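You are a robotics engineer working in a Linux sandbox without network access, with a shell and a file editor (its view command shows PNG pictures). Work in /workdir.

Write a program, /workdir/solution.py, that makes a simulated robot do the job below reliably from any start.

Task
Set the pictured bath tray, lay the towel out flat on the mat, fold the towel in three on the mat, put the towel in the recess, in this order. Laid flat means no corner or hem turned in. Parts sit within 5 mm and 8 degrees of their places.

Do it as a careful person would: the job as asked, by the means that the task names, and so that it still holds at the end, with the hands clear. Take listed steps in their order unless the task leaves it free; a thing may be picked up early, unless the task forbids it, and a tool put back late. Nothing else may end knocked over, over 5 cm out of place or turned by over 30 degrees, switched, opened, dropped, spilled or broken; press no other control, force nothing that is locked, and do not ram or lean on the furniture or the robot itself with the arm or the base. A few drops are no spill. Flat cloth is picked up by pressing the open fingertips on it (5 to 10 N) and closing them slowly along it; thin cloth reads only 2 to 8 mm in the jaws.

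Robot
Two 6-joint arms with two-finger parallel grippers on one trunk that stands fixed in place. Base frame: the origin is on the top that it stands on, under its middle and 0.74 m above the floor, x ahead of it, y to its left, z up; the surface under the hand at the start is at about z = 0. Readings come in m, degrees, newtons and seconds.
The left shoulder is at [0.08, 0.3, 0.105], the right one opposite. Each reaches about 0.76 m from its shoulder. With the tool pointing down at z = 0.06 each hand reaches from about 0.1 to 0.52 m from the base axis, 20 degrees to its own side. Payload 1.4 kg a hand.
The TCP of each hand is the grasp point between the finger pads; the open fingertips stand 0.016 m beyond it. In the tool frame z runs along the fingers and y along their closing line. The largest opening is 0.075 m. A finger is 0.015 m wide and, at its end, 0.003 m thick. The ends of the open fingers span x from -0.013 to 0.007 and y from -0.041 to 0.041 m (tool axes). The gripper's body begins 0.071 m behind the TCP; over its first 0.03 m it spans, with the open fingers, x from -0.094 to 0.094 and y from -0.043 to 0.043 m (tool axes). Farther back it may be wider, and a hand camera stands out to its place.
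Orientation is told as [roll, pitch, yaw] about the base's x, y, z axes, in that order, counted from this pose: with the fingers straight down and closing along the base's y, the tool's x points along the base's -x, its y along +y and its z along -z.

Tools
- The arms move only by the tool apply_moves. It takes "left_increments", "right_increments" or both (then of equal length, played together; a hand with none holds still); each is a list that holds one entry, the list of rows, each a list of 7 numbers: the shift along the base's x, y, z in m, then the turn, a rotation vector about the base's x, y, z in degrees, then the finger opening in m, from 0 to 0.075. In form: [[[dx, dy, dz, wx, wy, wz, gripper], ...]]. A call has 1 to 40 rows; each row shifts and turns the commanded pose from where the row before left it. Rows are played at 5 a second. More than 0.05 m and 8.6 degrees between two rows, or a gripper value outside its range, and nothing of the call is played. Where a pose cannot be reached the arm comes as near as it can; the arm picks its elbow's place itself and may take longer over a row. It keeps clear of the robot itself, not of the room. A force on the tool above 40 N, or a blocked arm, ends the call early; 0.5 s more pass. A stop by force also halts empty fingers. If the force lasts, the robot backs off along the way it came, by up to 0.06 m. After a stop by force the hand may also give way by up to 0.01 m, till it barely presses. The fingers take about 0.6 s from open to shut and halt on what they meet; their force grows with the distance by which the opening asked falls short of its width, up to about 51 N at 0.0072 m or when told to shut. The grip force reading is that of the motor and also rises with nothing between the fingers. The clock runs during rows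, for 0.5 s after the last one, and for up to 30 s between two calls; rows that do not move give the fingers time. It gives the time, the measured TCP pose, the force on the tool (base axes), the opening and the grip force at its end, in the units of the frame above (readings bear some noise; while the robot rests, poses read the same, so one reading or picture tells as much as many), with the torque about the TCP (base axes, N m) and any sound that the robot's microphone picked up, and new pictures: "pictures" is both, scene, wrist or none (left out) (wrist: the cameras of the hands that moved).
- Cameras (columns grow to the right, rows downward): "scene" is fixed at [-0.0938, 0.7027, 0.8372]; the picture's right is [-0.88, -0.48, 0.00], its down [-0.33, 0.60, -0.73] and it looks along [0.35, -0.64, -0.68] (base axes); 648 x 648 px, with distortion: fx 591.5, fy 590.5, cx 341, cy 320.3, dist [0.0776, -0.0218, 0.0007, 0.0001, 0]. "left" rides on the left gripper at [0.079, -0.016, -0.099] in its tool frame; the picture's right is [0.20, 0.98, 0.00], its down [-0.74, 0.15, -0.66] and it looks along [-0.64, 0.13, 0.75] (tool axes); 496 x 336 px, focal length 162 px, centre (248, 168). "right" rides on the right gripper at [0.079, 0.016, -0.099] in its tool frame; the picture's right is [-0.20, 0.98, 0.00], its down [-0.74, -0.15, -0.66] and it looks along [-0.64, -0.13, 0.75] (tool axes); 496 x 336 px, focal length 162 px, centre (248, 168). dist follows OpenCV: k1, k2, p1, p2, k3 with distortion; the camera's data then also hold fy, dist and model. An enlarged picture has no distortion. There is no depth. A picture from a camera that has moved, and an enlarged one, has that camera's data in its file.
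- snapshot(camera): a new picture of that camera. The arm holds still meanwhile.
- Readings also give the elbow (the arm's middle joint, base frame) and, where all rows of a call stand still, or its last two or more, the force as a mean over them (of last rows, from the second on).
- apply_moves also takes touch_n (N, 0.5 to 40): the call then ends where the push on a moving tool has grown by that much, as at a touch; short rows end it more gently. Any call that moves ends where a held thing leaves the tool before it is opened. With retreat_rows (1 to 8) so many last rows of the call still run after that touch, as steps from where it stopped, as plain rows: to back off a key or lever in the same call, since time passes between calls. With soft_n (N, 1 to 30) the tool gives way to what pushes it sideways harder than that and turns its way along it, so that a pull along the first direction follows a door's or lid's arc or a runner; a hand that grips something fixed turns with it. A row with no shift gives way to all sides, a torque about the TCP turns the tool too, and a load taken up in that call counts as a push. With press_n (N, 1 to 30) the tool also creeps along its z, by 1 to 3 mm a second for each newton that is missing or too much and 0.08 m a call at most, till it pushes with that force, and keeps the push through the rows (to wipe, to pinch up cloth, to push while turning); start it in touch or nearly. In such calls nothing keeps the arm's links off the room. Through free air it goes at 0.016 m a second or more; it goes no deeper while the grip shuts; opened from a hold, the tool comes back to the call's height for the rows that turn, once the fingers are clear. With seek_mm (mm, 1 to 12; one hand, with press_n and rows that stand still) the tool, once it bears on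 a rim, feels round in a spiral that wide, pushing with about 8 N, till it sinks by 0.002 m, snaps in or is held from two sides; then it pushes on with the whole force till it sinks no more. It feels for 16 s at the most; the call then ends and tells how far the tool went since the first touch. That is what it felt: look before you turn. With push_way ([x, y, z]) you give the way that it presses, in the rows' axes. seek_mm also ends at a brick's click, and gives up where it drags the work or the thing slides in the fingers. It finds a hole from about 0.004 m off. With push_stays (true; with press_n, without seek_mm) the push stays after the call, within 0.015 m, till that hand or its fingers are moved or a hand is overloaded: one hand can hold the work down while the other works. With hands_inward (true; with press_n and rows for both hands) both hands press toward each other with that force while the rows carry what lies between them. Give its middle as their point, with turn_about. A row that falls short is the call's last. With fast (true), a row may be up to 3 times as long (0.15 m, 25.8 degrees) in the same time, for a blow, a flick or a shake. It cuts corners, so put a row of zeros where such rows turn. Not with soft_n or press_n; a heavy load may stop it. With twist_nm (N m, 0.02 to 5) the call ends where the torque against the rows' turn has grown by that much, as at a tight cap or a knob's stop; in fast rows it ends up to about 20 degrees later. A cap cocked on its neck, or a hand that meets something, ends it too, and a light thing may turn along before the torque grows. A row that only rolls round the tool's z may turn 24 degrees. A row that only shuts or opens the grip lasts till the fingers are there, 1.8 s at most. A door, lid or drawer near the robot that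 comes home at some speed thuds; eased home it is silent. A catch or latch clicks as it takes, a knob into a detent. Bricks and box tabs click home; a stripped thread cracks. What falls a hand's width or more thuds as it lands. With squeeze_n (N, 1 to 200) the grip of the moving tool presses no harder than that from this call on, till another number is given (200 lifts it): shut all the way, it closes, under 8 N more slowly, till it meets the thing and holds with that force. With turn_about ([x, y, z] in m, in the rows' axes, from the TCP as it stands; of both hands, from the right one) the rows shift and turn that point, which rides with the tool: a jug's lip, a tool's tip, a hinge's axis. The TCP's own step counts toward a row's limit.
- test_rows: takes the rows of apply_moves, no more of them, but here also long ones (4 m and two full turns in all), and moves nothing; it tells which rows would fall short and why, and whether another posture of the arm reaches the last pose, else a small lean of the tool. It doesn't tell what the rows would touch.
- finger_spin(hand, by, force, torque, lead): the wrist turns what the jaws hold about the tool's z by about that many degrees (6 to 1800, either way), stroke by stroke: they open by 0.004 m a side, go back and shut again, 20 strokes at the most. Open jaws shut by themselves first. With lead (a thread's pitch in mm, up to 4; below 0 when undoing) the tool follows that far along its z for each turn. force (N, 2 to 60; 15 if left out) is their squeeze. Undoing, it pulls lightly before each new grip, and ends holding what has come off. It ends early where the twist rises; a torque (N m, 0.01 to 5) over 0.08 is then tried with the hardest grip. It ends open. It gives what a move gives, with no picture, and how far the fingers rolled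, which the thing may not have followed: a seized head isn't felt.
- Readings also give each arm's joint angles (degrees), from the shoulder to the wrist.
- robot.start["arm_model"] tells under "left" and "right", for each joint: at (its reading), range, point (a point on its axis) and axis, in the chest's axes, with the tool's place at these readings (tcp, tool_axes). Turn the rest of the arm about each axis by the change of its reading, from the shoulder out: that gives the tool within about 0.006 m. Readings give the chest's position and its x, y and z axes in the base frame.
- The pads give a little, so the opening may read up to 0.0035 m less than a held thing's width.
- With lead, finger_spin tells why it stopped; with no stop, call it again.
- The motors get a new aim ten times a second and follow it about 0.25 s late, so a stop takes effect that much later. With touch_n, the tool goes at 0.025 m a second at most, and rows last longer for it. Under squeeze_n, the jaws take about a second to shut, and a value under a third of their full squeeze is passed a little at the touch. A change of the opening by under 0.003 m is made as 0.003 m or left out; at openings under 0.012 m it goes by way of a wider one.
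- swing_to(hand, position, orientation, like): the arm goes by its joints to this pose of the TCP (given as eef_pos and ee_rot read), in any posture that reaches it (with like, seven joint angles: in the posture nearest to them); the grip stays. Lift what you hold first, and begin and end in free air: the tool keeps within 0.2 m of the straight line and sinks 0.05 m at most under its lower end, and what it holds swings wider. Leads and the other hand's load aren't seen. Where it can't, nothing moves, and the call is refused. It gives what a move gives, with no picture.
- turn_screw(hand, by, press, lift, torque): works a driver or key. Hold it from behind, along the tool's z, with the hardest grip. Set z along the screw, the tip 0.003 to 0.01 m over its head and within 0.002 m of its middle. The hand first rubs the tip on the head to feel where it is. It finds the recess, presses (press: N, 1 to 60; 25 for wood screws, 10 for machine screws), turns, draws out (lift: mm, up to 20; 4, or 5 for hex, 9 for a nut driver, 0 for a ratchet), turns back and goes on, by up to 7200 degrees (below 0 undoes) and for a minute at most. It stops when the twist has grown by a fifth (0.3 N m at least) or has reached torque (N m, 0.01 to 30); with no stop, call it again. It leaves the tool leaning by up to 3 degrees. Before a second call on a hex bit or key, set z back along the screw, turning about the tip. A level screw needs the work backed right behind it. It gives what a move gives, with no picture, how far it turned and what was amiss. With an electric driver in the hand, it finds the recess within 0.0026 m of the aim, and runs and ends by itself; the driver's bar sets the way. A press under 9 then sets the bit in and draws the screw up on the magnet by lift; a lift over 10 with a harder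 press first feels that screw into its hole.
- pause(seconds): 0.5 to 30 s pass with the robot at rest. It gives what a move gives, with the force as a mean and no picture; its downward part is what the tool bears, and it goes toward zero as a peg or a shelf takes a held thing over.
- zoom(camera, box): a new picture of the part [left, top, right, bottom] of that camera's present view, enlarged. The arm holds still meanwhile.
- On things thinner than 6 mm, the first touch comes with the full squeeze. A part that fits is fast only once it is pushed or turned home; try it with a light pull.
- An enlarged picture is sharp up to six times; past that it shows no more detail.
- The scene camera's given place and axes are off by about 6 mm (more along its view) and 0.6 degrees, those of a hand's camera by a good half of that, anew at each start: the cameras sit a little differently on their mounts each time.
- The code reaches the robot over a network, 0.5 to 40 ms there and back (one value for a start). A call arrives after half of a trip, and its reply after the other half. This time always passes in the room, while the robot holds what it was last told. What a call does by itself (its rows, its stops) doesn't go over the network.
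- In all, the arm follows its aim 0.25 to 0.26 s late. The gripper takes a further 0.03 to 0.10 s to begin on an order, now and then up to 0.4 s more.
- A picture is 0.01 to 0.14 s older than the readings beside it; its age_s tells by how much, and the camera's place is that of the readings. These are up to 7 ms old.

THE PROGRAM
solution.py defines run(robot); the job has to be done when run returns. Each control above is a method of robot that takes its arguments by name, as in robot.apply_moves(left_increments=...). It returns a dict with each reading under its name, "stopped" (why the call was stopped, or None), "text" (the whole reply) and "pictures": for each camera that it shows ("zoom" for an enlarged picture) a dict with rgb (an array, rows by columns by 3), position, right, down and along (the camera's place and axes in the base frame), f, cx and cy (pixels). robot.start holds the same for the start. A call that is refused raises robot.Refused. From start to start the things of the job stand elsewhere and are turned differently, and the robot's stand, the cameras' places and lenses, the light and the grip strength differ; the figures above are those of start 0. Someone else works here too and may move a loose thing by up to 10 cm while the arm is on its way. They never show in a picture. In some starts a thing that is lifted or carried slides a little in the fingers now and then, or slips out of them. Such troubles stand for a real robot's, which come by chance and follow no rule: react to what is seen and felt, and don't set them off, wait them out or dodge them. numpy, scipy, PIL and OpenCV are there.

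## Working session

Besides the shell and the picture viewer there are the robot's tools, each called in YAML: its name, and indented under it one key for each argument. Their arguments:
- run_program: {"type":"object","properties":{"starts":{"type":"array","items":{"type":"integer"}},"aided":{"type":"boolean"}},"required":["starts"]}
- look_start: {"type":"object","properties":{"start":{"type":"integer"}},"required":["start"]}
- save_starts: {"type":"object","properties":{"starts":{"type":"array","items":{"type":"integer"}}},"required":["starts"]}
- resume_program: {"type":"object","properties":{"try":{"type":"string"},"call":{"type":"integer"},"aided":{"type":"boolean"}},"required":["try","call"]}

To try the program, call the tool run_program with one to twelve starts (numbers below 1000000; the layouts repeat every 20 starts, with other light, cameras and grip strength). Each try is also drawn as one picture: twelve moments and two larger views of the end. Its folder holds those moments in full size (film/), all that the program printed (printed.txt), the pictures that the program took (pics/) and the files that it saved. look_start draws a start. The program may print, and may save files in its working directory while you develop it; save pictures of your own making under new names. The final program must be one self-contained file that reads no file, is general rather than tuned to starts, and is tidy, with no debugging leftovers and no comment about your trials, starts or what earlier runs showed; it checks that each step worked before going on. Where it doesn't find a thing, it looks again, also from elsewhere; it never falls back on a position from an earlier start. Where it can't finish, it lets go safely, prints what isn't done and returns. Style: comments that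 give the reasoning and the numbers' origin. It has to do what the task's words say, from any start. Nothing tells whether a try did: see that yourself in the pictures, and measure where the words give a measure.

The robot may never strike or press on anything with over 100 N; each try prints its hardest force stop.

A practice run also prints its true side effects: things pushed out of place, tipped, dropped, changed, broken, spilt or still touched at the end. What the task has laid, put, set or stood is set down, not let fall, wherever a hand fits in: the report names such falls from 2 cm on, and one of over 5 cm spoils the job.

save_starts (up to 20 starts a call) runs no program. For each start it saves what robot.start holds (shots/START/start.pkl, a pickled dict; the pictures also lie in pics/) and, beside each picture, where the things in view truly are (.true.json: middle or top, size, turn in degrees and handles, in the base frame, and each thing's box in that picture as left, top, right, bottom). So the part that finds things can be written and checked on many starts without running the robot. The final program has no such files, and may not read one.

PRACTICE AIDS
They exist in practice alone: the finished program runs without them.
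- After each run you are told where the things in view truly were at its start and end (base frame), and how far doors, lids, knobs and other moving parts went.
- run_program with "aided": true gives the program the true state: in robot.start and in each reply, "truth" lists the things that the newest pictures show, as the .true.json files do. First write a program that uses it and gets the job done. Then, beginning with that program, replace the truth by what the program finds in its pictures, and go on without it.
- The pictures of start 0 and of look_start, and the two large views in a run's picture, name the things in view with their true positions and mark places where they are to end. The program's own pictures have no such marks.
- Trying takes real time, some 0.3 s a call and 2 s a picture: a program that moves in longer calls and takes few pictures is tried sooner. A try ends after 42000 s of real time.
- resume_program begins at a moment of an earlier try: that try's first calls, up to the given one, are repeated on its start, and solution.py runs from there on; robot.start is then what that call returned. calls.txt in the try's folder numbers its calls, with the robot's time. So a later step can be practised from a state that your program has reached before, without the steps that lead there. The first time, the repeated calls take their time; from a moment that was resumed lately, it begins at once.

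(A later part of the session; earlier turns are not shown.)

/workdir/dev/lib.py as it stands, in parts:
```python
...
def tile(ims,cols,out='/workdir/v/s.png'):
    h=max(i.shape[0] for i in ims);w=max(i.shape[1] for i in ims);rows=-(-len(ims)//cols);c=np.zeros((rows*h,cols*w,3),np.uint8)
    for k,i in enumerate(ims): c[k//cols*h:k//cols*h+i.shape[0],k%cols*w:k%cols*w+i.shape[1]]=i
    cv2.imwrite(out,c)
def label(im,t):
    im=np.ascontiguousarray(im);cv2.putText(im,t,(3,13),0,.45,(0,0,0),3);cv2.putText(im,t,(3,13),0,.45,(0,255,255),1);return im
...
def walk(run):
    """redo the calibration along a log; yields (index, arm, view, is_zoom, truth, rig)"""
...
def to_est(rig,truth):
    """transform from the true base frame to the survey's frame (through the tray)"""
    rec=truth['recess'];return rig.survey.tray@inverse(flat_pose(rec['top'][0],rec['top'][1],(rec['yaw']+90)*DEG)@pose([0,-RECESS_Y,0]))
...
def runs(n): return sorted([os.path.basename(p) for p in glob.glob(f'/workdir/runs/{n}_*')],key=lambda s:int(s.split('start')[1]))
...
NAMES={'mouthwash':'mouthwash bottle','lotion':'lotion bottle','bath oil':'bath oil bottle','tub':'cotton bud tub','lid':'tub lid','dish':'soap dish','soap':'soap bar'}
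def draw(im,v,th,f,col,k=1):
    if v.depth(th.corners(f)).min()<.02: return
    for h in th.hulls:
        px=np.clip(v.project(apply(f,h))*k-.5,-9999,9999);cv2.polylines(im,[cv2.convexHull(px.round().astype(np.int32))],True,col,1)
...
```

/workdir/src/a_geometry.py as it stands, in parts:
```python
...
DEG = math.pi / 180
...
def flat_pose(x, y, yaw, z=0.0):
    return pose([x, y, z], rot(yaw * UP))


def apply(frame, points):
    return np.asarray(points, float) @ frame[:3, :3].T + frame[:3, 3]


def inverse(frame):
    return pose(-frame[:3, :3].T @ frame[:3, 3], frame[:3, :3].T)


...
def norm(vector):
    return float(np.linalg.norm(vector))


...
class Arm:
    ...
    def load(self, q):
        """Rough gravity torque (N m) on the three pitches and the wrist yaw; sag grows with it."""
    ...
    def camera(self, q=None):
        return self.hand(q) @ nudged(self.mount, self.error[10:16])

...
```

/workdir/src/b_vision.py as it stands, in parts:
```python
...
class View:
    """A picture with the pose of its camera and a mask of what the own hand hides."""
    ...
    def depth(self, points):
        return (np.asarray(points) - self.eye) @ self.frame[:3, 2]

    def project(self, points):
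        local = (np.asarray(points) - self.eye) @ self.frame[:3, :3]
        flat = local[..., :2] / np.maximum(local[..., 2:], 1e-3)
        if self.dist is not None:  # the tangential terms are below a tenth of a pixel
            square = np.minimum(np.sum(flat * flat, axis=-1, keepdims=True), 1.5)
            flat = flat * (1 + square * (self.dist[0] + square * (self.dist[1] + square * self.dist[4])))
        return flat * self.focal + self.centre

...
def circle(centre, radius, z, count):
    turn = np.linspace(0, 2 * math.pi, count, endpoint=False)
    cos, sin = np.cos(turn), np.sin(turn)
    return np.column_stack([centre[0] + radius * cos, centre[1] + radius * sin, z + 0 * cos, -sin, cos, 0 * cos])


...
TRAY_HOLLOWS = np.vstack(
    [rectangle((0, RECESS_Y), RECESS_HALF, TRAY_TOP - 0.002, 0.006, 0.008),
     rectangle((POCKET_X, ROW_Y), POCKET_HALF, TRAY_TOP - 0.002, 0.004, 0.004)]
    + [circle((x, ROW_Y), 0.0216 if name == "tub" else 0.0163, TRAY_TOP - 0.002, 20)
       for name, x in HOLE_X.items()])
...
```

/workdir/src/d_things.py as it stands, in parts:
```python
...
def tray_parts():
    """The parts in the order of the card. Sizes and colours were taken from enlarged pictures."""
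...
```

```bash
cd /workdir; sed -n 331,663p src/f_towel.py
```

```text
    def let_go(self):
        """Put down whatever cloth is still held, open the fingers and raise the hands."""
        holding = [arm for arm in self.arms if arm.grip < RIDGE and arm.width > 0.0015]
        for arms in (holding, holding[:1], holding[1:]):  # together if that can be done
            lows = {arm: self.floor(tips_of(arm.hand())) + 0.015 for arm in arms}
            lows = {arm: [upright(arm.hand(), z)] for arm, z in lows.items() if tips_of(arm.hand())[2] > z + 0.012}
            if lows:
                with excused():
                    self.rig.sweep(lows, 0.025)
        for arm in self.arms:
            if tips_of(arm.hand())[2] < 0.11 or arm in holding:
                with excused():
                    self.rig.set_grip({arm: max(arm.grip, PINCH)}, rest=1)
                    self.rise([arm])


# ---------------------------------------------------------------- spreading, folding and carrying

class TowelHandler(ClothHands):
    """Spreads the towel, folds it and carries it to the recess, judging each step by its outline."""

    def __init__(self, rig):
        super().__init__(rig)
        # Some of the room that the mat leaves round the towel is used to bring it where both arms reach
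        # best; there is little to spare between the card at the far side and the left arm's foot.
        self.target = self.mat @ pose(np.clip(apply(inverse(self.mat), [0.352, 0.06, 0]), [-0.01, -0.02, 0], [0.004, 0.01, 0]))

    def drag(self, outline, routes):
        """Pull the towel by a corner along the first possible route (places on the mat), so that it unrolls."""
        for route in routes:
            stops = apply(self.mat, [[x, y, 0.04] for x, y in route])
            way, options = unit((stops[-1] - outline.middle) * [1, 1, 0]), []

            def stages(tools, stops=stops):
                (arm, tool), = tools.items()
                keys = [upright(tool, self.floor(tips_of(tool)) + 0.04)]
                for stop in stops:
                    bearing = arm.bearing(stop)
                    keys.append(tips_at(stop, tool_axes(bearing + np.clip(wrap(yaw_of(tool) - bearing), -1.3, 1.3))))
                return [{arm: key} for key in (*keys, upright(keys[-1], 0.008))]

            for corner, arm in itertools.product(outline.corners(), self.arms):
                lead = unit(corner.place - outline.middle) @ way
                options.append((2.5 * (1 - corner.trust) + 3 * (1 - lead) + (arm is self.right), corner, arm))
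            best = (math.inf, None)
            for cost, corner, arm in sorted(options, key=lambda option: option[0]):
                if cost < best[0] and self.sides[arm] * apply(inverse(self.mat), corner.place)[1] > -0.2:
                    extra, plan = self.plan({arm: corner_pinches(corner, outline.middle, self.opening)},
                                            lambda tools: (0, stages(tools)))
                    best = min(best, (cost + extra, plan), key=lambda entry: entry[0])
            if best[1]:
                keys = stages(self.pinch(best[1], outline))
                self.haul(keys[:1])
                self.haul(keys[1:])
                self.release(best[1], keys[-1], smooth=True)
                self.expected = stops[-1] * [1, 1, 0] - 0.17 * way
                return
        raise Trouble("no corner of the towel is in reach")

    def lay_stages(self, tools, side, span, insets, reach=TOWEL / 2):
        """From the pinch up to the hang (three stages) and on to a hem that lies `reach` beyond the
        target's middle on this side (1: far). Insets tell how far inside its corner each hand holds.

        The hands sink on an arc within the cloth's length, and tow it only at the end, which draws it smooth."""
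        across = tips_of(tools[self.left]) - tips_of(tools[self.right])
        turn = wrap(heading(self.target[:3, 1]) - heading(across))
        # A short span leaves it open on which side the rest hangs, so it keeps away from the tray.
        middle = (insets[self.right][1] - insets[self.left][1]) / 2 + max((TOWEL - span) / 2 - 0.04, 0)
        # The towel must hang clear of the card at the far side; the arms' feet bound the near side.
        start = 0.14 if side < 0 else max(-0.175, 0.195 - self.target[0, 3])
        keys, twist = {}, 0.0
        for arm in self.arms:
            yaw = np.clip(wrap(yaw_of(tools[arm]) + turn), *sorted(self.sides[arm] * np.radians([-100, 50])))
            twist += abs(wrap(yaw_of(tools[arm]) + turn - yaw))
            end = side * (reach - insets[arm][0])
            profile = [(0.6 * start, 0.34), (start, 0.3)]
            profile += [(start + (end - start) * (share + 0.1 * math.sin(math.pi * share)), 0.29 - 0.275 * share)
                        for share in np.linspace(0.15, 1, 6)]
            keys[arm] = [upright(tools[arm], 0.05)] + [
                tips_at(apply(self.target, [x, middle + self.sides[arm] * span / 2, z]), tool_axes(yaw))
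                for x, z in (*profile, (end, 0.007))]
        centre = sum(tips_of(key) for arm in self.arms for key in keys[arm][:2]) / 4
        for arm in self.arms:  # halfway up, the hem has made half of its turn
            place = centre + self.sides[arm] * span / 2 * level(heading(across) + turn / 2)
            keys[arm].insert(1, tips_at(place, between(*keys[arm][:2], 0.5)[:3, :3]))
        return [dict(zip(self.arms, poses)) for poses in zip(*keys.values())], twist

    def plan_lay(self, outline, trailing):
        """The best pair of corners by which to hang the towel up and lay it out, or None.

        `trailing` is the side on which the last lay has left the hem that hung freely."""
        corners, pairs = outline.corners(), []
        for one, other in itertools.permutations(corners, 2):
            across, hem = one.place - other.place, outline.hem(one, other)
            if not 0.13 < norm(across) < TOWEL + 0.03 or across @ self.target[:3, 1] < -0.2 * norm(across):
                continue
            # Neighbouring corners are a hem's length apart along the outline, and no other lies between.
            worth = one.trust * other.trust * np.interp(norm(across), (0.13, 0.29), (0.35, 1))
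            worth *= np.interp(len(hem) * outline.STEP, (0.2, 0.285, 0.34, 0.5), (0.5, 1, 1, 0.35))
            for corner in corners:
                if cdist([corner.place], hem[5:-5]).min() == 0:
                    worth *= 1 - 0.7 * corner.trust
            taut = bow(hem) < 0.012 and norm(across) > TOWEL - 0.015
            side = 1 if np.cross(across, outline.middle - one.place)[2] > 0 else -1
            cost = -2 * math.log(worth) - taut - 1.5 * (side == trailing)
            pairs.append((cost, one, other, side, taut))
        best = (math.inf, None)
        for cost, one, other, side, taut in sorted(pairs, key=lambda pair: pair[0])[:8]:
            def judge(tools, side=side):
                span = norm(tips_of(tools[self.left]) - tips_of(tools[self.right])) - 0.02
                stages, twist = self.lay_stages(tools, side, span, dict.fromkeys(self.arms, (0.015, 0)))
                return 1.5 * twist, stages

            if cost < best[0]:
                extra, plan = self.plan({self.left: corner_pinches(one, other.place, self.opening),
                                         self.right: corner_pinches(other, one.place, self.opening)}, judge)
                note('  pair', one.place[:2], round(one.angle / DEG), round(one.trust, 2), other.place[:2], round(other.angle / DEG), round(other.trust, 2), side, taut, round(cost, 1), round(extra, 1))
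                if cost + 0.6 * extra < best[0]:
                    best = (cost + 0.6 * extra, (plan, {self.left: one.place, self.right: other.place}, side, taut))
        return best[1]

    def lay(self, outline, plan, corners, side, taut):
        """Hang the towel up by two corners, so that its folds fall out, and lay it out on the mat."""
        along, insets = unit(corners[self.left] - corners[self.right]), {}
        for arm, (tool, pinch) in plan.items():  # the cloth leaves the pinch at the inner finger
            ways = np.array([side * np.cross(UP, along), -self.sides[arm] * along])
            inset = ways @ (pinch.spot - corners[arm]) + (pinch.opening - RIDGE) / 2 * abs(ways @ tool[:3, 1])
            insets[arm] = np.clip(inset, 0.01, 0.045)
        tools = self.pinch(plan, outline)
        span = norm(tips_of(tools[self.left]) - tips_of(tools[self.right]))
        stages, _ = self.lay_stages(tools, side, span, insets)
        self.haul(stages[:1])
        self.haul(stages[1:3], 0.03)
        state(self.rig, 'up')
        if not taut:  # the left hand pulls lightly till the hem between the hands is straight
            self.rig.move({self.left: []}, rest=20, press_n=2.5, push_way=self.target[:3, 1].tolist())
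            state(self.rig, 'taut')
            self.check_hold(plan)
            span = norm(tips_of(self.left.hand()) - tips_of(self.right.hand())) - 0.004
        for reach in TOWEL / 2 + np.array([0.024, 0.012, 0.0]):  # the farther it is towed, the smoother it lies
            stages, _ = self.lay_stages(tools, side, span, insets, reach)
            if self.clear(stages[-2:]):
                break
        note('span', round(span, 3), taut, side, reach)
        peek(self.rig, 'hang')
        self.haul(stages[3:])
        self.release(plan, stages[-1], smooth=True)
        self.expected = self.target[:3, 3]

    def tow(self, outline):
        """Draw a nearly flat towel smooth and onto the target, by the hem that has more room before it."""
        side = -1 if apply(inverse(self.target), outline.middle)[0] > 0 else 1
        corners = {arm: outline.hem_corner((side, self.sides[arm])) for arm in self.arms}
        way, hem = side * outline.box[:3, 0], (corners[self.left].place + corners[self.right].place) / 2
        # The pleats take up what the towel's length falls short; 12 mm more set the far hem moving.
        run = max(TOWEL - outline.size[0] + 0.012, TOWEL / 2 - (hem - self.target[:3, 3]) @ way)
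        slack = np.clip(TOWEL - 0.006 - norm(corners[self.left].place - corners[self.right].place), 0, 0.03)

        def stages(tools):
            return [{arm: upright(tool, z, share * (run * way + self.sides[arm] * SPREAD['slack'] * slack / 2 * outline.box[:3, 1]))
                     for arm, tool in tools.items()} for share, z in ((0, 0.02), (0.7, 0.025), (1, 0.015), (1, 0.007))]

        _, plan = self.plan({arm: corner_pinches(corner, hem, self.opening) for arm, corner in corners.items()},
                            lambda tools: (0, stages(tools)))
        if plan is None:
            raise Trouble("the hem to be towed is out of reach")
        note('tow', side, round(run, 3), round(slack, 3))
        keys = stages(self.pinch(plan, outline))
        self.haul(keys, 0.012)
        self.release(plan, keys[-1], smooth=True)

    def lies_square(self, outline):
        """Whether the outline is about the whole square, with every corner out, in line with the mat."""
        aside = abs(apply(inverse(self.rig.survey.mat), outline.points)[:, 1]).max()
        askew = abs(wrap(heading(outline.box[:3, 0]) - heading(self.mat[:3, 0])))
        return outline.area > 0.84 * TOWEL ** 2 and outline.blunt < 0.008 and aside < MAT_HALF and askew < 12 * DEG

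    def is_flat(self, outline):
        """Whether the towel lies wholly on the mat, with nothing turned in and no more than a ripple.

        The least that stays turned in is about 15 mm: that takes 5 % off the area, or 10 mm off a corner."""
        on_mat = inside_rectangle(outline.points, self.rig.survey.places[3:], np.full(2, MAT_HALF)).min() > 0
        smooth = outline.area > SPREAD['area'] * TOWEL ** 2 and outline.shortest > TOWEL - SPREAD['short'] and outline.blunt < 0.006
        return self.lies_square(outline) and on_mat and smooth

    def spread(self):
        """Work the towel till it lies flat on the mat, with both hems in reach. Returns its outline."""
        trailing, tows, areas = -1, 0, []
        for rounds_left in range(SPREAD['rounds'], -1, -1):
            outline = self.look()
            if self.is_flat(outline) and all(self.plan_fold(outline, side, 0.16)[0] for side in (1, -1)):
                return outline
            if rounds_left == 0:
                raise Trouble("the towel could not be laid out flat")
            aside = apply(inverse(self.target), outline.middle)[1]
            away = norm(outline.middle - self.target[:3, 3]) > 0.17
            stuck = len(areas) >= 3 and outline.area < 1.03 * max(areas[-3:-1]) and outline.area < 0.85 * TOWEL ** 2
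            try:
                if self.lies_square(outline) and tows < 2:
                    tows += 1
                    self.tow(outline)
                elif not away and not stuck and (lay := self.plan_lay(outline, trailing)):
                    tows, areas = 0, [*areas, outline.area]
                    self.lay(outline, *lay)
                    trailing = -lay[2]
                else:
                    # Coming along the mat's diagonal, the towel trails with its sides along the mat's.
                    s, trailing, areas = np.sign(aside), 0, []
                    onto = [[(-0.06, 0.06 * s), (0.115, -0.135 * s)], [(0, -0.12 * s)], [(0, -0.04 * s)]]
                    self.drag(outline, onto if away else [[(-0.03, 0.42)], [(0.08, 0.25)]])
            except Trouble as trouble:
                self.recover(trouble)

    # -- folding and carrying

    def plan_fold(self, outline, side, run):
        """A plan to take the far (1) or near (-1) hem over the towel by this much, and its stages.

        The fingers close across the hem, the outer one starting just off it: that stands the hem up
        between them, whereas a ridge along it would fall back as a pleat."""
        way = -side * outline.box[:3, 0]
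        corners = {arm: outline.quad[side, self.sides[arm]] for arm in self.arms}
        hem = sum(corners.values()) / 2

        def stages(tools):
            return [{arm: upright(tool, z, (share * run - (tips_of(tool) - corners[arm]) @ way) * way) for arm, tool in tools.items()}
                    for share, z in ((0.2, 0.04), (0.42, 0.07), (0.65, 0.07), (0.87, 0.05), (1, outline.z + FOLD['z']))]

        pinches = {arm: [Pinch(cost, corner + inset * unit(hem - corner) + (self.opening / 2 - FOLD['off']) * way, heading(way), self.opening)
                         for cost, inset in ((0.0, 0.021), (0.7, 0.038))] for arm, corner in corners.items()}
        return self.plan(pinches, lambda tools: (0, stages(tools)))[1], stages

    def fold(self, outline, tolerance):
        """Fold the far third in and the near third over it. Returns the outline.

        Each fold is left 3 to 6 mm wide of a third, as it has to go round the layers inside it."""
        for side, width, layers in ((1, 0.2, 2), (-1, 0.104, 3)):
            before = outline.size[0]
            for _ in range(4):
                # The fingers hold about 25 mm of cloth, which falls out ahead; the bend uses up some more.
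                run = 2 * (outline.size[0] - width) - FOLD['less'] - 0.004 * (layers - 1)
                try:
                    plan, stages = self.plan_fold(outline, side, run)
                    if plan is None:
                        raise Trouble("the hem to be folded is out of reach")
                    note('fold', side, round(run, 3))
                    keys = stages(self.pinch(plan, outline))
                    self.haul(keys, 0.02)
                    peek(self.rig, 'folded')
                    self.release(plan, keys[-1])
                except Trouble as trouble:
                    self.recover(trouble)
                outline = self.look(layers * CLOTH)
                if abs(outline.size[0] - before) > 0.012 or outline.fill < 0.93:  # else it is untouched
                    break
            if not self.is_strip(outline, width, tolerance):
                raise Trouble("a fold did not come out straight")
        return outline

    @staticmethod
    def is_strip(outline, width, tolerance):
        """Whether the outline is a neat rectangle of the towel's length and of this width."""
        length = outline.size.max()
        return (abs(length - TOWEL - 0.004) < 1.5 * tolerance and abs(outline.area / TOWEL - width + 0.003) < tolerance
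                and outline.size.min() < width + 1.5 * tolerance)

    def carry(self, outline):
        """Take the folded towel by both ends and lay it lengthwise into the recess."""
        rig, best = self.rig, (math.inf, None, None)
        lengthwise = 0 if outline.size[1] > outline.size[0] else 90
        for spin, turn in itertools.product((lengthwise, lengthwise + 180), (90, -90)):
            box, goal = outline.box @ flat_pose(0, 0, spin * DEG), rig.survey.tray @ flat_pose(0, RECESS_Y, turn * DEG)
            if box[1, 1] < -0.5 or box[:3, 1] @ goal[:3, 1] < -0.5:  # the arms would cross
                continue
            # The outer finger starts off the end and lower than the inner one, to gather all the layers.
            pinches = {arm: [Pinch(0.0, apply(box, [0, self.sides[arm] * (outline.size.max() / 2 - CARRY['inset']), 0]),
                                   heading(-self.sides[arm] * box[:3, 1]), CARRY['opening'], CARRY['slope'] * DEG)] for arm in self.arms}

            def stages(tools, box=box, goal=goal):
                heights = [(0, 0.05), *((share, 0.085) for share in np.linspace(0.1, 1, 6)), (1, 0.05), (1, RECESS_FLOOR + CARRY['z'])]
                return [{arm: between(box, goal, share) @ inverse(box) @ upright(tool, z) for arm, tool in tools.items()}
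                        for share, z in heights]

            cost, plan = self.plan(pinches, lambda tools: (0, stages(tools)))
            if plan:  # hands that need not lean at the end lay it down the best
                ends = stages({arm: tool for arm, (tool, _) in plan.items()})[-1]
                cost += sum((1 + arm.hand(leaning(arm, end))[2, 2]) * 8 for arm, end in ends.items())
                note('  carry', turn, round(cost, 1))
                best = min(best, (cost, plan, stages), key=lambda entry: entry[0])
        _, plan, stages = best
        if plan is None:
            raise Trouble("the folded towel is out of reach")
        keys = stages(self.pinch(plan, outline))
        self.haul(keys[:1], 0.015)
        peek(rig, 'lifted')
        self.haul(keys[1:-1])
        for arm in plan:
            rig.look(arm)  # the tray's edges correct the arm's model for this posture
        self.haul(keys[-1:], 0.012)
        self.release(plan, keys[-1])
        self.expected = apply(rig.survey.tray, [0, RECESS_Y, 0])

    def in_recess(self, outline):
        local = apply(inverse(self.rig.survey.tray), outline.points)[:, :2]
        return (abs(local - [0, RECESS_Y]) < RECESS_HALF + 0.001).all()

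    def stow(self, outline, tolerance):
        """Carry the folded towel till it lies in the recess, and still lies folded there."""
        for _ in range(4):
            try:
                self.carry(outline)
            except Trouble as trouble:
                self.recover(trouble)
            outline = self.look(self.floor(self.expected) + 3 * CLOTH)
            if not self.is_strip(outline, 0.106, tolerance + 0.004):
                raise Trouble("the folds have come apart")
            if self.in_recess(outline):
                return
        raise Trouble("the towel does not go into the recess")

    def work(self):
        """All three steps; where one comes out badly, the towel is spread out anew, and judged a little less strictly."""
        for tolerance in FOLD['tolerances']:
            outline = self.spread()
            note('FLAT')
            try:
                outline = self.fold(outline, tolerance)
                note('FOLDED')
                return self.stow(outline, tolerance)
            except Trouble as trouble:
                self.recover(trouble)
        raise Trouble("the towel could not be folded and put into the recess")
```

```bash
cd /workdir; ls runs/012_start1 | head; for s in 1 3 6; do echo == $s; grep -n -A8 "TRAY DONE" runs/012_start$s/notes.txt | cut -c1-260; done; cat dev/lib.py; cat dev/dry.py | head -120
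```

```text
calls.txt
film
film.png
log.pkl
notes.txt
pics
printed.txt
solution.py
== 1
201:[568 620s] TRAY DONE ['mouthwash', 'bath oil', 'lid', 'dish', 'soap', 'tub', 'lotion']
202-[578 638s] TOWEL True 1 True 0.353 size [0.192 0.249] fill 0.64 blunt 0.0403 short 0.18 at [0.331 0.522] 13 | open 0.36 top 0.064 (421,569,3) (415,431,3) (264,379,3) (295,642,3)
203-[578 638s] TROUBLE no corner of the towel is in reach
204-[581 643s] TOWEL True 1 True 0.353 size [0.192 0.249] fill 0.643 blunt 0.0392 short 0.18 at [0.331 0.521] 12 | open 0.36 top 0.064 (422,569,3) (415,431,3) (264,379,3) (296,642,3)
205-[581 643s] TROUBLE no corner of the towel is in reach
206-[584 648s] TOWEL True 1 True 0.352 size [0.192 0.249] fill 0.644 blunt 0.0387 short 0.179 at [0.332 0.521] 12 | open 0.36 top 0.064 (422,569,3) (415,431,3) (264,379,3) (296,642,3)
207-[584 648s] TROUBLE no corner of the towel is in reach
208-[587 652s] TOWEL True 1 True 0.352 size [0.192 0.249] fill 0.639 blunt 0.038 short 0.179 at [0.332 0.521] 12 | open 0.36 top 0.064 (422,569,3) (415,431,3) (264,379,3) (296,642,3)
209-[587 652s] TROUBLE no corner of the towel is in reach
== 3
146:[394 473s] TRAY DONE ['mouthwash', 'lotion', 'bath oil', 'tub', 'lid', 'dish']
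147-[404 502s] TOWEL True 1 True 0.385 size [0.2   0.267] fill 0.629 blunt 0.0396 short 0.178 at [0.342 0.452] -10 | open 0.4 top 0.062 (456,504,3) (424,381,3) (251,331,3) (330,592,3)
148-[404 502s] TROUBLE no corner of the towel is in reach
149-[407 508s] TOWEL True 1 True 0.38 size [0.199 0.267] fill 0.624 blunt 0.0211 short 0.155 at [0.342 0.452] -10 | open 0.4 top 0.062 (456,504,3) (424,381,3) (250,331,3) (329,592,3)
150-[407 508s] TROUBLE no corner of the towel is in reach
151-[410 513s] TOWEL True 1 True 0.381 size [0.199 0.267] fill 0.624 blunt 0.0282 short 0.153 at [0.342 0.451] -11 | open 0.4 top 0.062 (455,504,3) (423,381,3) (250,331,3) (329,592,3)
152-[410 513s] TROUBLE no corner of the towel is in reach
153-[413 517s] TOWEL True 1 True 0.38 size [0.199 0.267] fill 0.624 blunt 0.0185 short 0.155 at [0.342 0.451] -11 | open 0.4 top 0.062 (455,504,3) (423,381,3) (250,331,3) (328,592,3)
154-[413 517s] TROUBLE no corner of the towel is in reach
== 6
409:[1022 1466s] TRAY DONE ['mouthwash', 'bath oil', 'lid', 'lotion']
410-[1035 1485s] FAILED the left camera does not recognise tray or mat
411-[1048 1499s] FAILED the left camera does not recognise tray or mat
412-[1051 1503s] TOWEL False 1 True 0.32 size [0.148 0.261] fill 0.723 blunt 0.0288 short 0.089 at [0.408 0.442] 0 | open 0.31 top 0.057 (408,567,3) (394,441,3) (343,351,26) (293,603,3)
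413-[1051 1503s] TROUBLE no corner of the towel is in reach
414-[1054 1509s] TOWEL False 1 True 0.32 size [0.148 0.261] fill 0.723 blunt 0.0289 short 0.088 at [0.406 0.443] -1 | open 0.31 top 0.057 (408,567,3) (394,441,3) (343,351,26) (293,603,3)
415-[1054 1509s] TROUBLE no corner of the towel is in reach
416-[1057 1514s] TOWEL False 1 True 0.32 size [0.148 0.261] fill 0.723 blunt 0.029 short 0.093 at [0.406 0.445] 0 | open 0.31 top 0.057 (408,567,3) (394,441,3) (343,351,26) (293,603,3)
417-[1057 1514s] TROUBLE no corner of the towel is in reach
import sys,glob,json,pickle,os,time
import numpy as np,cv2
for _f in sorted(glob.glob('/workdir/src/*.py')): exec(compile(open(_f).read(),_f,'exec'))
np.set_printoptions(precision=3,suppress=True,linewidth=170)
def start(i): return pickle.load(open(f'/workdir/shots/{i}/start.pkl','rb'))
def truth0(i):
    T={}
    for c in ['scene','left','right']:
        for t in json.load(open(f'/workdir/shots/{i}/pics/000_{c}.true.json'))['things']: T[t['name']]=t
    return T
def loadpic(path):
    c=json.load(open(path+'.json'));c['rgb']=cv2.imread(path+'.png')[...,::-1].copy();return c
def dots(view,pts,k=2,col=(255,0,0),im=None):
    if im is None: im=cv2.resize(view.rgb[...,::-1],None,fx=k,fy=k,interpolation=cv2.INTER_CUBIC)
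    for u,v in np.clip(pts,-99,9999)*k: cv2.circle(im,(int(u),int(v)),1,col,-1)
    return im
def tile(ims,cols,out='/workdir/v/s.png'):
    h=max(i.shape[0] for i in ims);w=max(i.shape[1] for i in ims);rows=-(-len(ims)//cols);c=np.zeros((rows*h,cols*w,3),np.uint8)
    for k,i in enumerate(ims): c[k//cols*h:k//cols*h+i.shape[0],k%cols*w:k%cols*w+i.shape[1]]=i
    cv2.imwrite(out,c)
def label(im,t):
    im=np.ascontiguousarray(im);cv2.putText(im,t,(3,13),0,.45,(0,0,0),3);cv2.putText(im,t,(3,13),0,.45,(0,255,255),1);return im
def load(run):
    d=pickle.load(open(f'/workdir/runs/{run}/log.pkl' if not run.endswith('pkl') else run,'rb'))
    return d['log'],d['extra']
def unpack(rep):
    rep=dict(rep);rep['pictures']={c:dict(p,rgb=cv2.imdecode(np.frombuffer(p['rgb'],np.uint8),1)[...,::-1].copy()) for c,p in rep['pictures'].items()};return rep
class Stub:
    def snapshot(s,camera): return s.rep
    def zoom(s,**k): return s.rep
def walk(run):
    """redo the calibration along a log; yields (index, arm, view, is_zoom, truth, rig)"""
    log,_=load(run);st=Stub();st.start=unpack(log[0][2]);rig=Rig(st);truth={};views=[];last={}
    for k,(name,kw,rep,wall) in enumerate(log):
        for t in rep.get('truth') or []: truth[t['name']]=dict(t,seen=k)
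        if 'left_ee_rot' in rep:
            for a in rig.arms:a.read(rep)
        if name not in('snapshot','zoom'): continue
        st.rep=rep=unpack(rep)
        if kw['camera']=='scene':
            p=list(rep['pictures'].values())[0];views.append(View(p,camera_pose(p)));yield k,None,views[-1],name=='zoom',truth,rig;continue
        arm=getattr(rig,kw['camera'])
        if name=='zoom':
            v=rig.view(arm,rep['pictures']['zoom']).at(last[arm].frame);v.fitted=last[arm].fitted;yield k,arm,v,True,truth,rig;continue
        v=last[arm]=rig.look(arm)
        if rig.survey is None:
            views.append(v)
            if arm is rig.right:
                tray=find_rectangle(views,like_wood,TRAY_HALF,TRAY_TOP);mat=find_rectangle(views,like_mat,np.full(2,MAT_HALF),0.0)
                rig.survey=Survey(rig.arms,tray,mat);rig.room=Room(rig.survey)
                for a,w in zip(rig.arms,views[-2:]):
                    w=w.at(a.camera());w.frame,w.fitted=rig.survey.locate(w,a,a.q);last[a]=w;yield k,a,w,False,truth,rig
        else: yield k,arm,v,False,truth,rig
def to_est(rig,truth):
    """transform from the true base frame to the survey's frame (through the tray)"""
    rec=truth['recess'];return rig.survey.tray@inverse(flat_pose(rec['top'][0],rec['top'][1],(rec['yaw']+90)*DEG)@pose([0,-RECESS_Y,0]))
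def overlay(v,rig,k=1):
    P=np.vstack([apply(rig.survey.tray,np.vstack([TRAY_RIM,TRAY_HOLLOWS])[:,:3]),apply(rig.survey.mat,MAT_RIM[:,:3])]);P=P[v.depth(P)>.02][::2]
    im=cv2.resize(v.rgb[...,::-1],None,fx=k,fy=k,interpolation=cv2.INTER_CUBIC)
    for u,w in np.clip(v.project(P),-9,9999)*k:
        if 0<=int(w)<im.shape[0] and 0<=int(u)<im.shape[1]: im[int(w),int(u)]=(0,0,255)
    return im
def ortho(v,xr,yr,step=.002,z=0.0):
    g=table_grid(xr,yr,step)[::-1,::-1]+z*UP;px=v.project(g);im=v.sample(px,v.rgb.astype(np.float32))*((px>0)&(px<v.size)).all(axis=-1)[...,None]
    return np.ascontiguousarray(im[...,::-1].astype(np.uint8)),lambda p:(int((g[0,0,1]-p[1])/step),int((g[0,0,0]-p[0])/step))
def runs(n): return sorted([os.path.basename(p) for p in glob.glob(f'/workdir/runs/{n}_*')],key=lambda s:int(s.split('start')[1]))
def cached():
    D=pickle.load(open('/workdir/dev/views.pkl','rb'))
    for run,L in D.items():
        for d in L:
            v=View.__new__(View);v.__dict__.update(d['view']);v.hidden=v.hidden.astype(np.float32);v.smooth=cv2.GaussianBlur(v.rgb.astype(np.float32),(0,0),.7);d['view']=v
        yield run,L
NAMES={'mouthwash':'mouthwash bottle','lotion':'lotion bottle','bath oil':'bath oil bottle','tub':'cotton bud tub','lid':'tub lid','dish':'soap dish','soap':'soap bar'}
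def draw(im,v,th,f,col,k=1):
    if v.depth(th.corners(f)).min()<.02: return
    for h in th.hulls:
        px=np.clip(v.project(apply(f,h))*k-.5,-9999,9999);cv2.polylines(im,[cv2.convexHull(px.round().astype(np.int32))],True,col,1)
def helds():
    L=pickle.load(open('/workdir/dev/held.pkl','rb'))
    for d in L:
        v=View.__new__(View);v.__dict__.update(d['view']);v.hidden=v.hidden.astype(np.float32);v.smooth=cv2.GaussianBlur(v.rgb.astype(np.float32),(0,0),.7);d['view']=v
    return L
from fake import *
import lib
# dry run: python3 dry.py layout exp.py
i=int(sys.argv[1]);G=globals();G.update({k:v for k,v in vars(lib).items() if not k.startswith('__')});G=vars(lib)
G['KEYS']=[np.r_[start(k)['left_eef_pos'],start(k)['right_eef_pos'],start(k)['pictures']['scene']['position']] for k in range(20)]
exec(open('/workdir/dev/rec.py').read(),G)
for f in sys.argv[2:]: exec(compile(open(f).read(),f,'exec'),G)
T=truth0(i);rec=np.array(T['recess']['top'][:2])
G['find_rectangle']=lambda v,l,h,z:np.r_[rec+([0,-.049] if z else [.005,.271]),0]
Survey.locate=lambda s,v,a,q:(v.frame,True)
os.chdir('/tmp');t=time.process_time();G['run'](Fake(i));print('\n'.join(G['NOTES']));print('cpu',time.process_time()-t)
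```

```bash
cd /workdir; python3 - <<'E'
import json
T={}
for c in ['scene','left','right']:
    for t in json.load(open(f'shots/0/pics/000_{c}.true.json'))['things']: T[t['name']]=t
for k,t in T.items(): print({a:b for a,b in t.items() if a not in('box',)})
E
grep -n -E "dish|soap|held|probe|down|gripped|TROUBLE" runs/012_start4/notes.txt | cut -c1-200 | tail -42
```

```text
{'name': 'bath oil bottle', 'centre': [0.486, -0.422, 0.044], 'size': [0.03, 0.03, 0.088], 'yaw': 71.0, 'tilt': 0, 'foot_top_z': [0.0, 0.088]}
{'name': 'lotion bottle', 'centre': [0.479, -0.539, 0.044], 'size': [0.03, 0.03, 0.088], 'yaw': 110.0, 'tilt': 0, 'foot_top_z': [0.0, 0.088]}
{'name': 'mouthwash bottle', 'centre': [0.41, -0.431, 0.044], 'size': [0.03, 0.03, 0.088], 'yaw': 14.0, 'tilt': 0, 'foot_top_z': [0.0, 0.088]}
{'name': 'cotton bud tub', 'centre': [0.387, -0.51, 0.038], 'size': [0.04, 0.04, 0.076], 'yaw': 107.0, 'tilt': 0, 'foot_top_z': [0.0, 0.077]}
{'name': 'tub lid', 'centre': [0.23, -0.553, 0.009], 'size': [0.041, 0.041, 0.018], 'yaw': -86.0, 'tilt': 0, 'foot_top_z': [0.0, 0.018]}
{'name': 'soap dish', 'centre': [0.301, -0.441, 0.009], 'size': [0.072, 0.05, 0.018], 'yaw': -3.0, 'tilt': 0, 'foot_top_z': [0.0, 0.018]}
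{'name': 'soap bar', 'centre': [0.212, -0.411, 0.011], 'size': [0.055, 0.035, 0.021], 'yaw': -128.0, 'tilt': 0, 'foot_top_z': [0.0, 0.021]}
{'name': 'towel', 'centre': [0.372, 0.429, 0.024], 'corners': [[0.263, 0.344, 0.003], [0.431, 0.344, 0.003], [0.458, 0.462, 0.043], [0.357, 0.526, 0.003]], 'top_z': 0.082, 'own_corners': [[0.447, 0.475, 0.004], [0.431, 0.344, 0.003], [0.263, 0.344, 0.003], [0.409, 0.511, 0.007]], 'lies_open': 0.26}
{'name': 'mat', 'top': [0.36, 0.085, 0.0], 'size': [0.37, 0.37], 'yaw': -90.0}
{'name': 'recess', 'top': [0.355, -0.186, 0.006], 'size': [0.135, 0.333], 'yaw': -90.0}
{'name': 'shampoo miniature', 'centre': [0.339, -0.614, 0.039], 'size': [0.027, 0.027, 0.078], 'yaw': -44.0, 'tilt': 0, 'foot_top_z': [0.0, 0.078]}
{'name': 'soap carton', 'centre': [0.22, -0.684, 0.01], 'size': [0.058, 0.04, 0.02], 'yaw': -87.0, 'tilt': 0, 'foot_top_z': [0.0, 0.02]}
{'name': 'comb carton', 'centre': [0.284, -0.66, 0.009], 'size': [0.112, 0.028, 0.017], 'yaw': -84.0, 'tilt': 0, 'foot_top_z': [0.0, 0.017]}
{'name': 'face wipes pack', 'centre': [0.23, -0.8, 0.009], 'size': [0.096, 0.052, 0.018], 'yaw': -90.0, 'tilt': 0, 'foot_top_z': [0.0, 0.018]}
{'name': 'toothbrush carton', 'centre': [0.358, -0.785, 0.01], 'size': [0.128, 0.024, 0.02], 'yaw': -80.0, 'tilt': 0, 'foot_top_z': [0.0, 0.02]}
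72:[202 243s] down 1.7 [0.5, 0.6, 8.9]
73:[206 246s] CHECK dish 1.65 [0.46 0.84] [2.  8.  5.5] err(1,-1,0) tilt 7/6 yaw -1 [0.221, -0.299, 0.03]
74:[206 246s] pick plan dish 1.4 tilt -28 0.068 tray
75:[206 246s] TROUBLE the right arm has no clear way
76:[214 261s] stock 3 soap 1.46 err(-0,0,-1) tilt 0/0 yaw -1
77:[214 261s] stock 3 dish 0.97 err(-2,2,0) tilt 7/6 yaw 5
78:[214 261s] pick plan dish 0.7 tilt -28 0.075 tray
80:[221 281s] gripped 0.0499 0.05 err(0,-0,-1) tilt 7/6 yaw -0
81:[224 282s] held True 0.88 at [ 230.2 -292.4   58.3] err(-0,0,-2) tilt 9/7 yaw 0
82:[227 284s] held True 0.97 at [ 221.8 -308.3   40.3] err(-0,-0,-2) tilt 1/1 yaw 0
83:[230 285s] held True 0.97 at [ 225.2 -306.9   27.4] err(-0,0,-2) tilt 0/1 yaw -0
84:[236 290s] held True 0.97 at [ 222.8 -310.    22.1] err(-0,0,-2) tilt 2/1 yaw -0
85:[236 290s] probe [-2.8 -4.1  6.1] 5.9 0.001 [0.7, 0.0, 3.9]
86:[239 291s] held True 0.97 at [ 226.8 -305.4   33.8] err(-0,-1,-2) tilt 1/1 yaw -0
87:[245 295s] held True 0.95 at [ 231.7 -302.8   28. ] err(-1,-0,-2) tilt 1/2 yaw 0
88:[251 299s] held True 0.96 at [ 232.4 -303.8   29.1] err(0,0,-2) tilt 1/2 yaw 0
89:[257 303s] held True 0.99 at [ 231.  -303.8   26.9] err(-0,0,-2) tilt 0/2 yaw 0
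90:[263 308s] held True 0.97 at [ 225.  -308.4   20.3] err(-0,-0,-2) tilt 1/3 yaw -0
91:[263 308s] probe [-0.6 -2.5  4.3] 3.7 0.001 [0.0, 2.4, 2.7]
92:[264 309s] down 0.9 [0.4, 3.7, 5.3]
93:[268 312s] CHECK dish 1.77 [0.93 0.92] [ 0.1 -1.   1.6] err(0,1,-2) tilt 0/5 yaw 1 [0.22, -0.309, 0.029]
94:[268 312s] pick plan soap 0.0 tilt 0 0.065 dish
96:[277 328s] gripped 0.0348 0.035 err(2,1,-1) tilt 0/0 yaw 1
97:[280 330s] held True 0.89 at [ 246.5 -444.7   38.3] err(1,-2,-1) tilt 1/0 yaw 0
98:[283 332s] held True 0.86 at [ 223.4 -305.8   50.7] err(0,-2,-1) tilt 1/1 yaw -0
99:[289 337s] held True 0.86 at [ 226.3 -306.8   38. ] err(-0,-2,-1) tilt 0/3 yaw -0
100:[295 341s] held True 0.86 at [ 223.2 -305.3   30.2] err(-0,-1,-0) tilt 1/4 yaw -0
101:[295 341s] probe [-2.6  1.7 10.2] 9.2 0.007000000000000002 [0.3, -0.3, 6.4]
102:[296 343s] down 2.9 [0.2, -1.0, 12.9]
103:[300 346s] CHECK soap 1.73 [0.83 0.92] [ 0.1 -0.8  4. ] err(0,-4,-5) tilt 2/0 yaw 1 [0.22, -0.305, 0.039]
109:[306 355s] review dish 0.66 [ 0.6 -0.3  0.9] err(-1,-1,1) tilt 0/0 yaw -0
110:[306 355s] review soap 0.0 [0. 0. 0.] err(0,-4,-5) tilt 2/0 yaw 1
111:[306 355s] TRAY DONE ['mouthwash', 'lotion', 'bath oil', 'tub', 'lid', 'dish', 'soap']
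116:[330 410s] down l: tip[482. -49.   3.] F[3.9, -3.7, 6.1] w0.004
128:[356 465s] down l: tip[462. 191.   8.] F[-1.2, 0.8, 6.0] w0.0031 r: tip[484. -34.   3.] F[4.4, 2.9, 9.6] w0.0026
135:[375 498s] down l: tip[223. 207.   4.] F[0.9, -0.9, 2.0] w0.0051 r: tip[203. -21.   3.] F[-0.7, -1.3, 5.4] w0.0022
142:[394 528s] down l: tip[496. 185.   2.] F[6.0, -2.6, 6.7] w0.0044 r: tip[484. -43.   3.] F[5.5, 3.4, 5.1] w0.0022
151:[417 562s] down l: tip[348. 202.  18.] F[-1.2, -0.2, -1.7] w0.0024 r: tip[323. -43.  18.] F[1.2, 0.4, -2.4] w0.0037
159:[438 606s] down l: tip[382. 194.  22.] F[-3.4, 0.5, 0.3] w0.0037 r: tip[351. -45.  21.] F[-0.4, -0.1, -2.7] w0.0033
168:[465 650s] down l: tip[ 481. -185.   22.] F[-1.9, 4.0, 0.9] w0.0073 r: tip[ 242. -189.   17.] F[1.2, -1.3, 3.6] w0.0081
177:[478 681s] review dish 0.28 [-2.6  2.5  0.3] err(-4,3,1) tilt 0/0 yaw 6
178:[478 681s] review soap 0.0 [0. 0. 0.] err(1,-2,-5) tilt 2/0 yaw 1
```

```bash
cd /workdir; sed -n 58,72p runs/012_start4/notes.txt | cut -c1-200; cat dev/t10.py; ls dev
```

```text
[163 202s] held True 0.91 at [ 298.3 -305.9  106.7] err(0,-0,-1) tilt 1/1
[169 206s] held True 0.93 at [ 303.2 -304.9   91.4] err(1,-0,-1) tilt 0/0
[173 209s] held True 0.94 at [ 300.8 -306.1   78.8] err(0,-0,-1) tilt 0/1
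[173 209s] probe [-1.5 -0.1  0.8] 0.5 0.002999999999999995 [1.2, -0.4, 1.2]
[174 210s] down -0.1 [0.6, -1.1, 1.5]
[178 213s] CHECK lid 1.97 [1. 1.] [-0.5 -0.2 -1. ] err(-1,-0,-1) tilt 0/0 [0.297, -0.308, 0.087]
[178 213s] pick plan dish 0.2 tilt 0 0.075 tray
[181 218s] last look True 1.5 err(4,1,-0) tilt 0/0 yaw -0
[184 224s] gripped 0.0502 0.05 err(4,1,-0) tilt 0/0 yaw -0
[187 225s] held True 0.77 at [ 352.4 -424.4   32.6] err(6,1,-2) tilt 7/1 yaw -1
[190 234s] held True 0.75 at [ 218.7 -303.8   42. ] err(-1,-7,-1) tilt 3/7 yaw -2
[196 238s] held True 0.75 at [ 225.9 -305.6   26. ] err(0,-8,-2) tilt 4/3 yaw -0
[201 242s] held True 0.66 at [ 225.2 -303.8   17.2] err(-0,-5,-4) tilt 1/6 yaw -1
[201 242s] probe [-0.2  1.8  1.2] 1.2 0.001 [-0.4, 0.2, 7.2]
[202 243s] down 1.7 [0.5, 0.6, 8.9]
from lib import *
# zooms of a run: python3 t10.py run k1 k2 ...
log,_=load(sys.argv[1]);ks=[int(k) for k in sys.argv[2:]];ims=[]
for k,(name,kw,rep,w) in enumerate(log):
    if (k in ks or (not ks and name=='zoom')) and rep['pictures']:
        p=list(unpack(rep)['pictures'].values())[0];ims.append(label(p['rgb'][...,::-1].copy(),str(k)))
tile(ims[:20],4)
a1.py
a2.py
a3.py
build.py
cache.py
cache2.py
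core0.py
core1.py
dry.py
e1.py
e2.py
e3.py
e4.py
e5.py
e6.py
e7.py
e8.py
e_tray_old.py
f_towel_011.txt
fake.py
fakecloth.py
fakeitems.py
grip.pkl
held.pkl
kin0.py
lib.py
model.py
mont.py
outl011.pkl
reach.py
rec.py
sc.py
sc2.py
sc3.py
t1.py
t10.py
t11.py
t12.py
t13.py
t14.py
t15.py
t16.py
t17.py
t18.py
t19.py
t2.py
t20.py
t21.py
t22.py
t23.py
t24.py
t25.py
t26.py
t27.py
t28.py
t29.py
t3.py
t30.py
t31.py
t4.py
t5.py
t6.py
t7.py
t8.py
t9.py
tcal.py
tq.pkl
trk.pkl
trk0.py
trk1.py
views.pkl
vis0.py
```

```bash
cd /workdir/dev; cat > t32.py <<'E'
from lib import *
# pictures with the true dish/soap/pocket drawn: python3 t32.py run k1 k2 ...
run=sys.argv[1];ks=[int(k) for k in sys.argv[2:]];ims=[];P={t.name:t for t in tray_parts()}
for k,arm,v,z,truth,rig in walk(run):
    if k in ks:
        im=label(v.rgb[...,::-1].copy(),str(k))
        ims.append(im.copy())
        E=to_est(rig,truth)
        for n in('dish','soap'):
            t=truth[NAMES[n]];print(k,n,t['centre'],t['tilt'],t['yaw'],t['foot_top_z'])
            f=E@flat_pose(t['centre'][0],t['centre'][1],t['yaw']*DEG,t['centre'][2]-P[n].height/2);draw(im,v,P[n],f,(0,255,0))
        for u,w in v.project(apply(rig.survey.tray,TRAY_HOLLOWS[:,:3])): cv2.circle(im,(int(u),int(w)),1,(0,0,255),-1)
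        ims.append(im)
    if k>=max(ks): break
tile(ims,4)
E
python3 t32.py 012_start4 181 190 196 201 206 268
```

```text
181 dish [0.34, -0.425, 0.009] 0 19.0 [0.0, 0.018]
181 soap [0.24, -0.448, 0.011] 0 133.0 [0.0, 0.021]
190 dish [0.214, -0.298, 0.052] 7 -88.0 [0.038, 0.066]
190 soap [0.24, -0.448, 0.011] 0 133.0 [0.0, 0.021]
196 dish [0.22, -0.299, 0.037] 3 -90.0 [0.025, 0.048]
196 soap [0.24, -0.448, 0.011] 0 133.0 [0.0, 0.021]
201 dish [0.22, -0.3, 0.03] 6 -90.0 [0.017, 0.043]
201 soap [0.24, -0.448, 0.011] 0 133.0 [0.0, 0.021]
206 dish [0.221, -0.299, 0.03] 6 -90.0 [0.017, 0.043]
206 soap [0.24, -0.448, 0.011] 0 133.0 [0.0, 0.021]
268 dish [0.22, -0.309, 0.029] 5 -90.0 [0.017, 0.041]
268 soap [0.24, -0.448, 0.011] 0 133.0 [0.0, 0.021]
```

View /workdir/v/s.png

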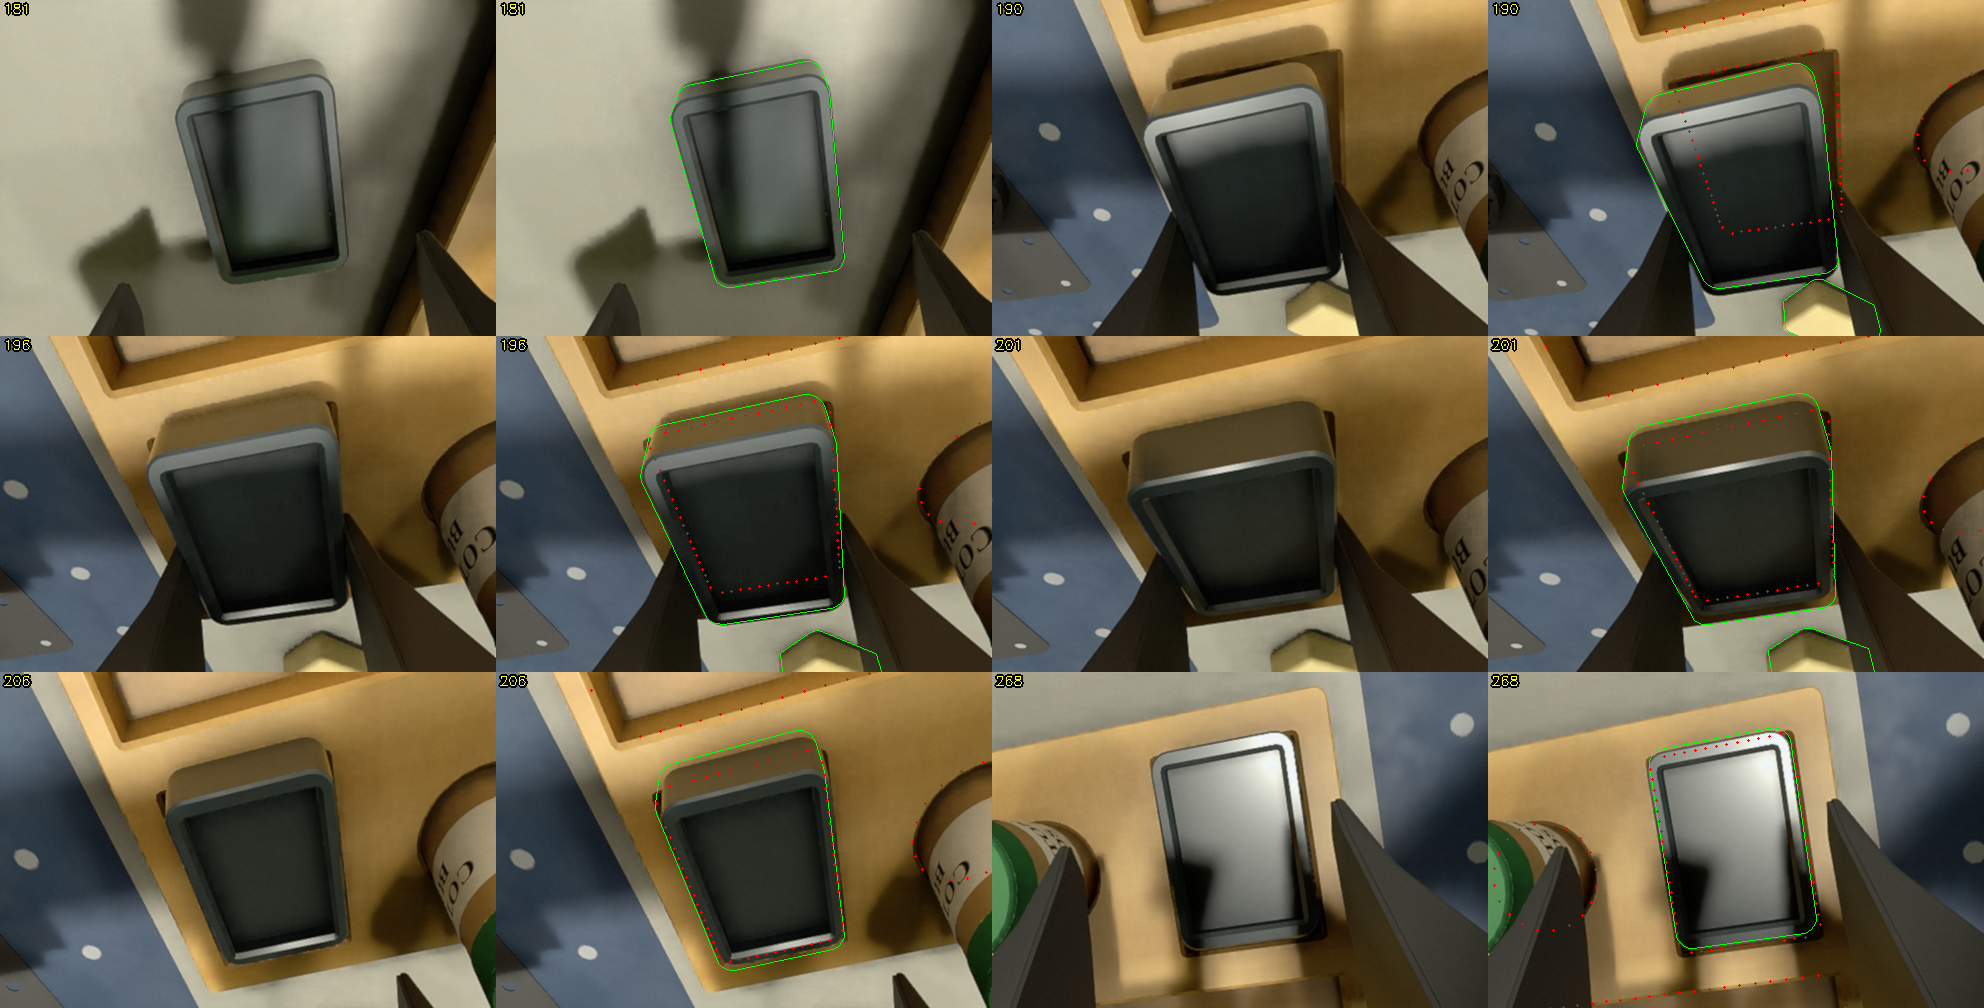

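```bash
cd /workdir/dev; cat > cache3.py <<'E'
from lib import *
import sys
out=[]
for run in runs('012')[int(sys.argv[1])::2]:
    try:
      for k,arm,v,z,truth,rig in walk(run):
        if k>650: break
        if arm is None or arm.name!='right' or 'recess' not in truth: continue
        if not z:
            whole=v;local=arm.camera()@inverse(v.frame);continue
        E=to_est(rig,truth)
        best=None
        for n,N in NAMES.items():
            t=truth.get(N)
            if not t or t['seen']<k-1: continue
            c=apply(E,t['centre']);d=norm(v.project(c)-v.size/2)
            if v.depth(c)>.03 and d<130 and (best is None or d<best[0]): best=(d,n)
        if best is None: continue
        hand=inverse(local)@arm.hand()
        out.append(dict(run=run,k=k,name=best[1],truth={n:truth[N] for n,N in NAMES.items() if N in truth},E=E,tray=rig.survey.tray,hand=hand,width=arm.width,fitted=v.fitted,
           view={a:(cv2.imencode('.png',b)[1].tobytes() if a=='rgb' else np.packbits(b>.1) if a=='hidden' else {} if a=='maps' else b) for a,b in v.__dict__.items() if a!='smooth'}))
    except Exception as e: print(run,k,repr(e))
    print(run,len(out),flush=True)
pickle.dump(out,open(f'close{sys.argv[1]}.pkl','wb'))
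E
cat >> lib.py <<'E'
def closes(names=None):
    L=[d for i in(0,1) for d in pickle.load(open(f'/workdir/dev/close{i}.pkl','rb')) if names is None or d['name'] in names]
    L.sort(key=lambda d:(int(d['run'].split('start')[1]),d['k']))
    return L
def cview(d):
    v=View.__new__(View);v.__dict__.update(d['view']);v.maps={};v.rgb=cv2.imdecode(np.frombuffer(v.rgb,np.uint8),1)
    v.hidden=np.unpackbits(v.hidden)[:v.rgb.shape[0]*v.rgb.shape[1]].reshape(v.rgb.shape[:2]).astype(np.float32);v.smooth=cv2.GaussianBlur(v.rgb.astype(np.float32),(0,0),.7);return v
E
(timeout 560 python3 cache3.py 0 > c0.txt 2>&1 &) ; timeout 560 python3 cache3.py 1; sleep 5; cat c0.txt; ls -la close*.pkl
```

```text
012_start1 101
012_start3 161
012_start5 278
012_start7 327
012_start9 451
012_start11 513
012_start0 122
012_start2 198
012_start4 253
012_start6 349
012_start8 446
012_start10 509
-rw-r--r-- 1 agent agent 125991581 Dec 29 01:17 close0.pkl
-rw-r--r-- 1 agent agent 129524498 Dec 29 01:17 close1.pkl
```

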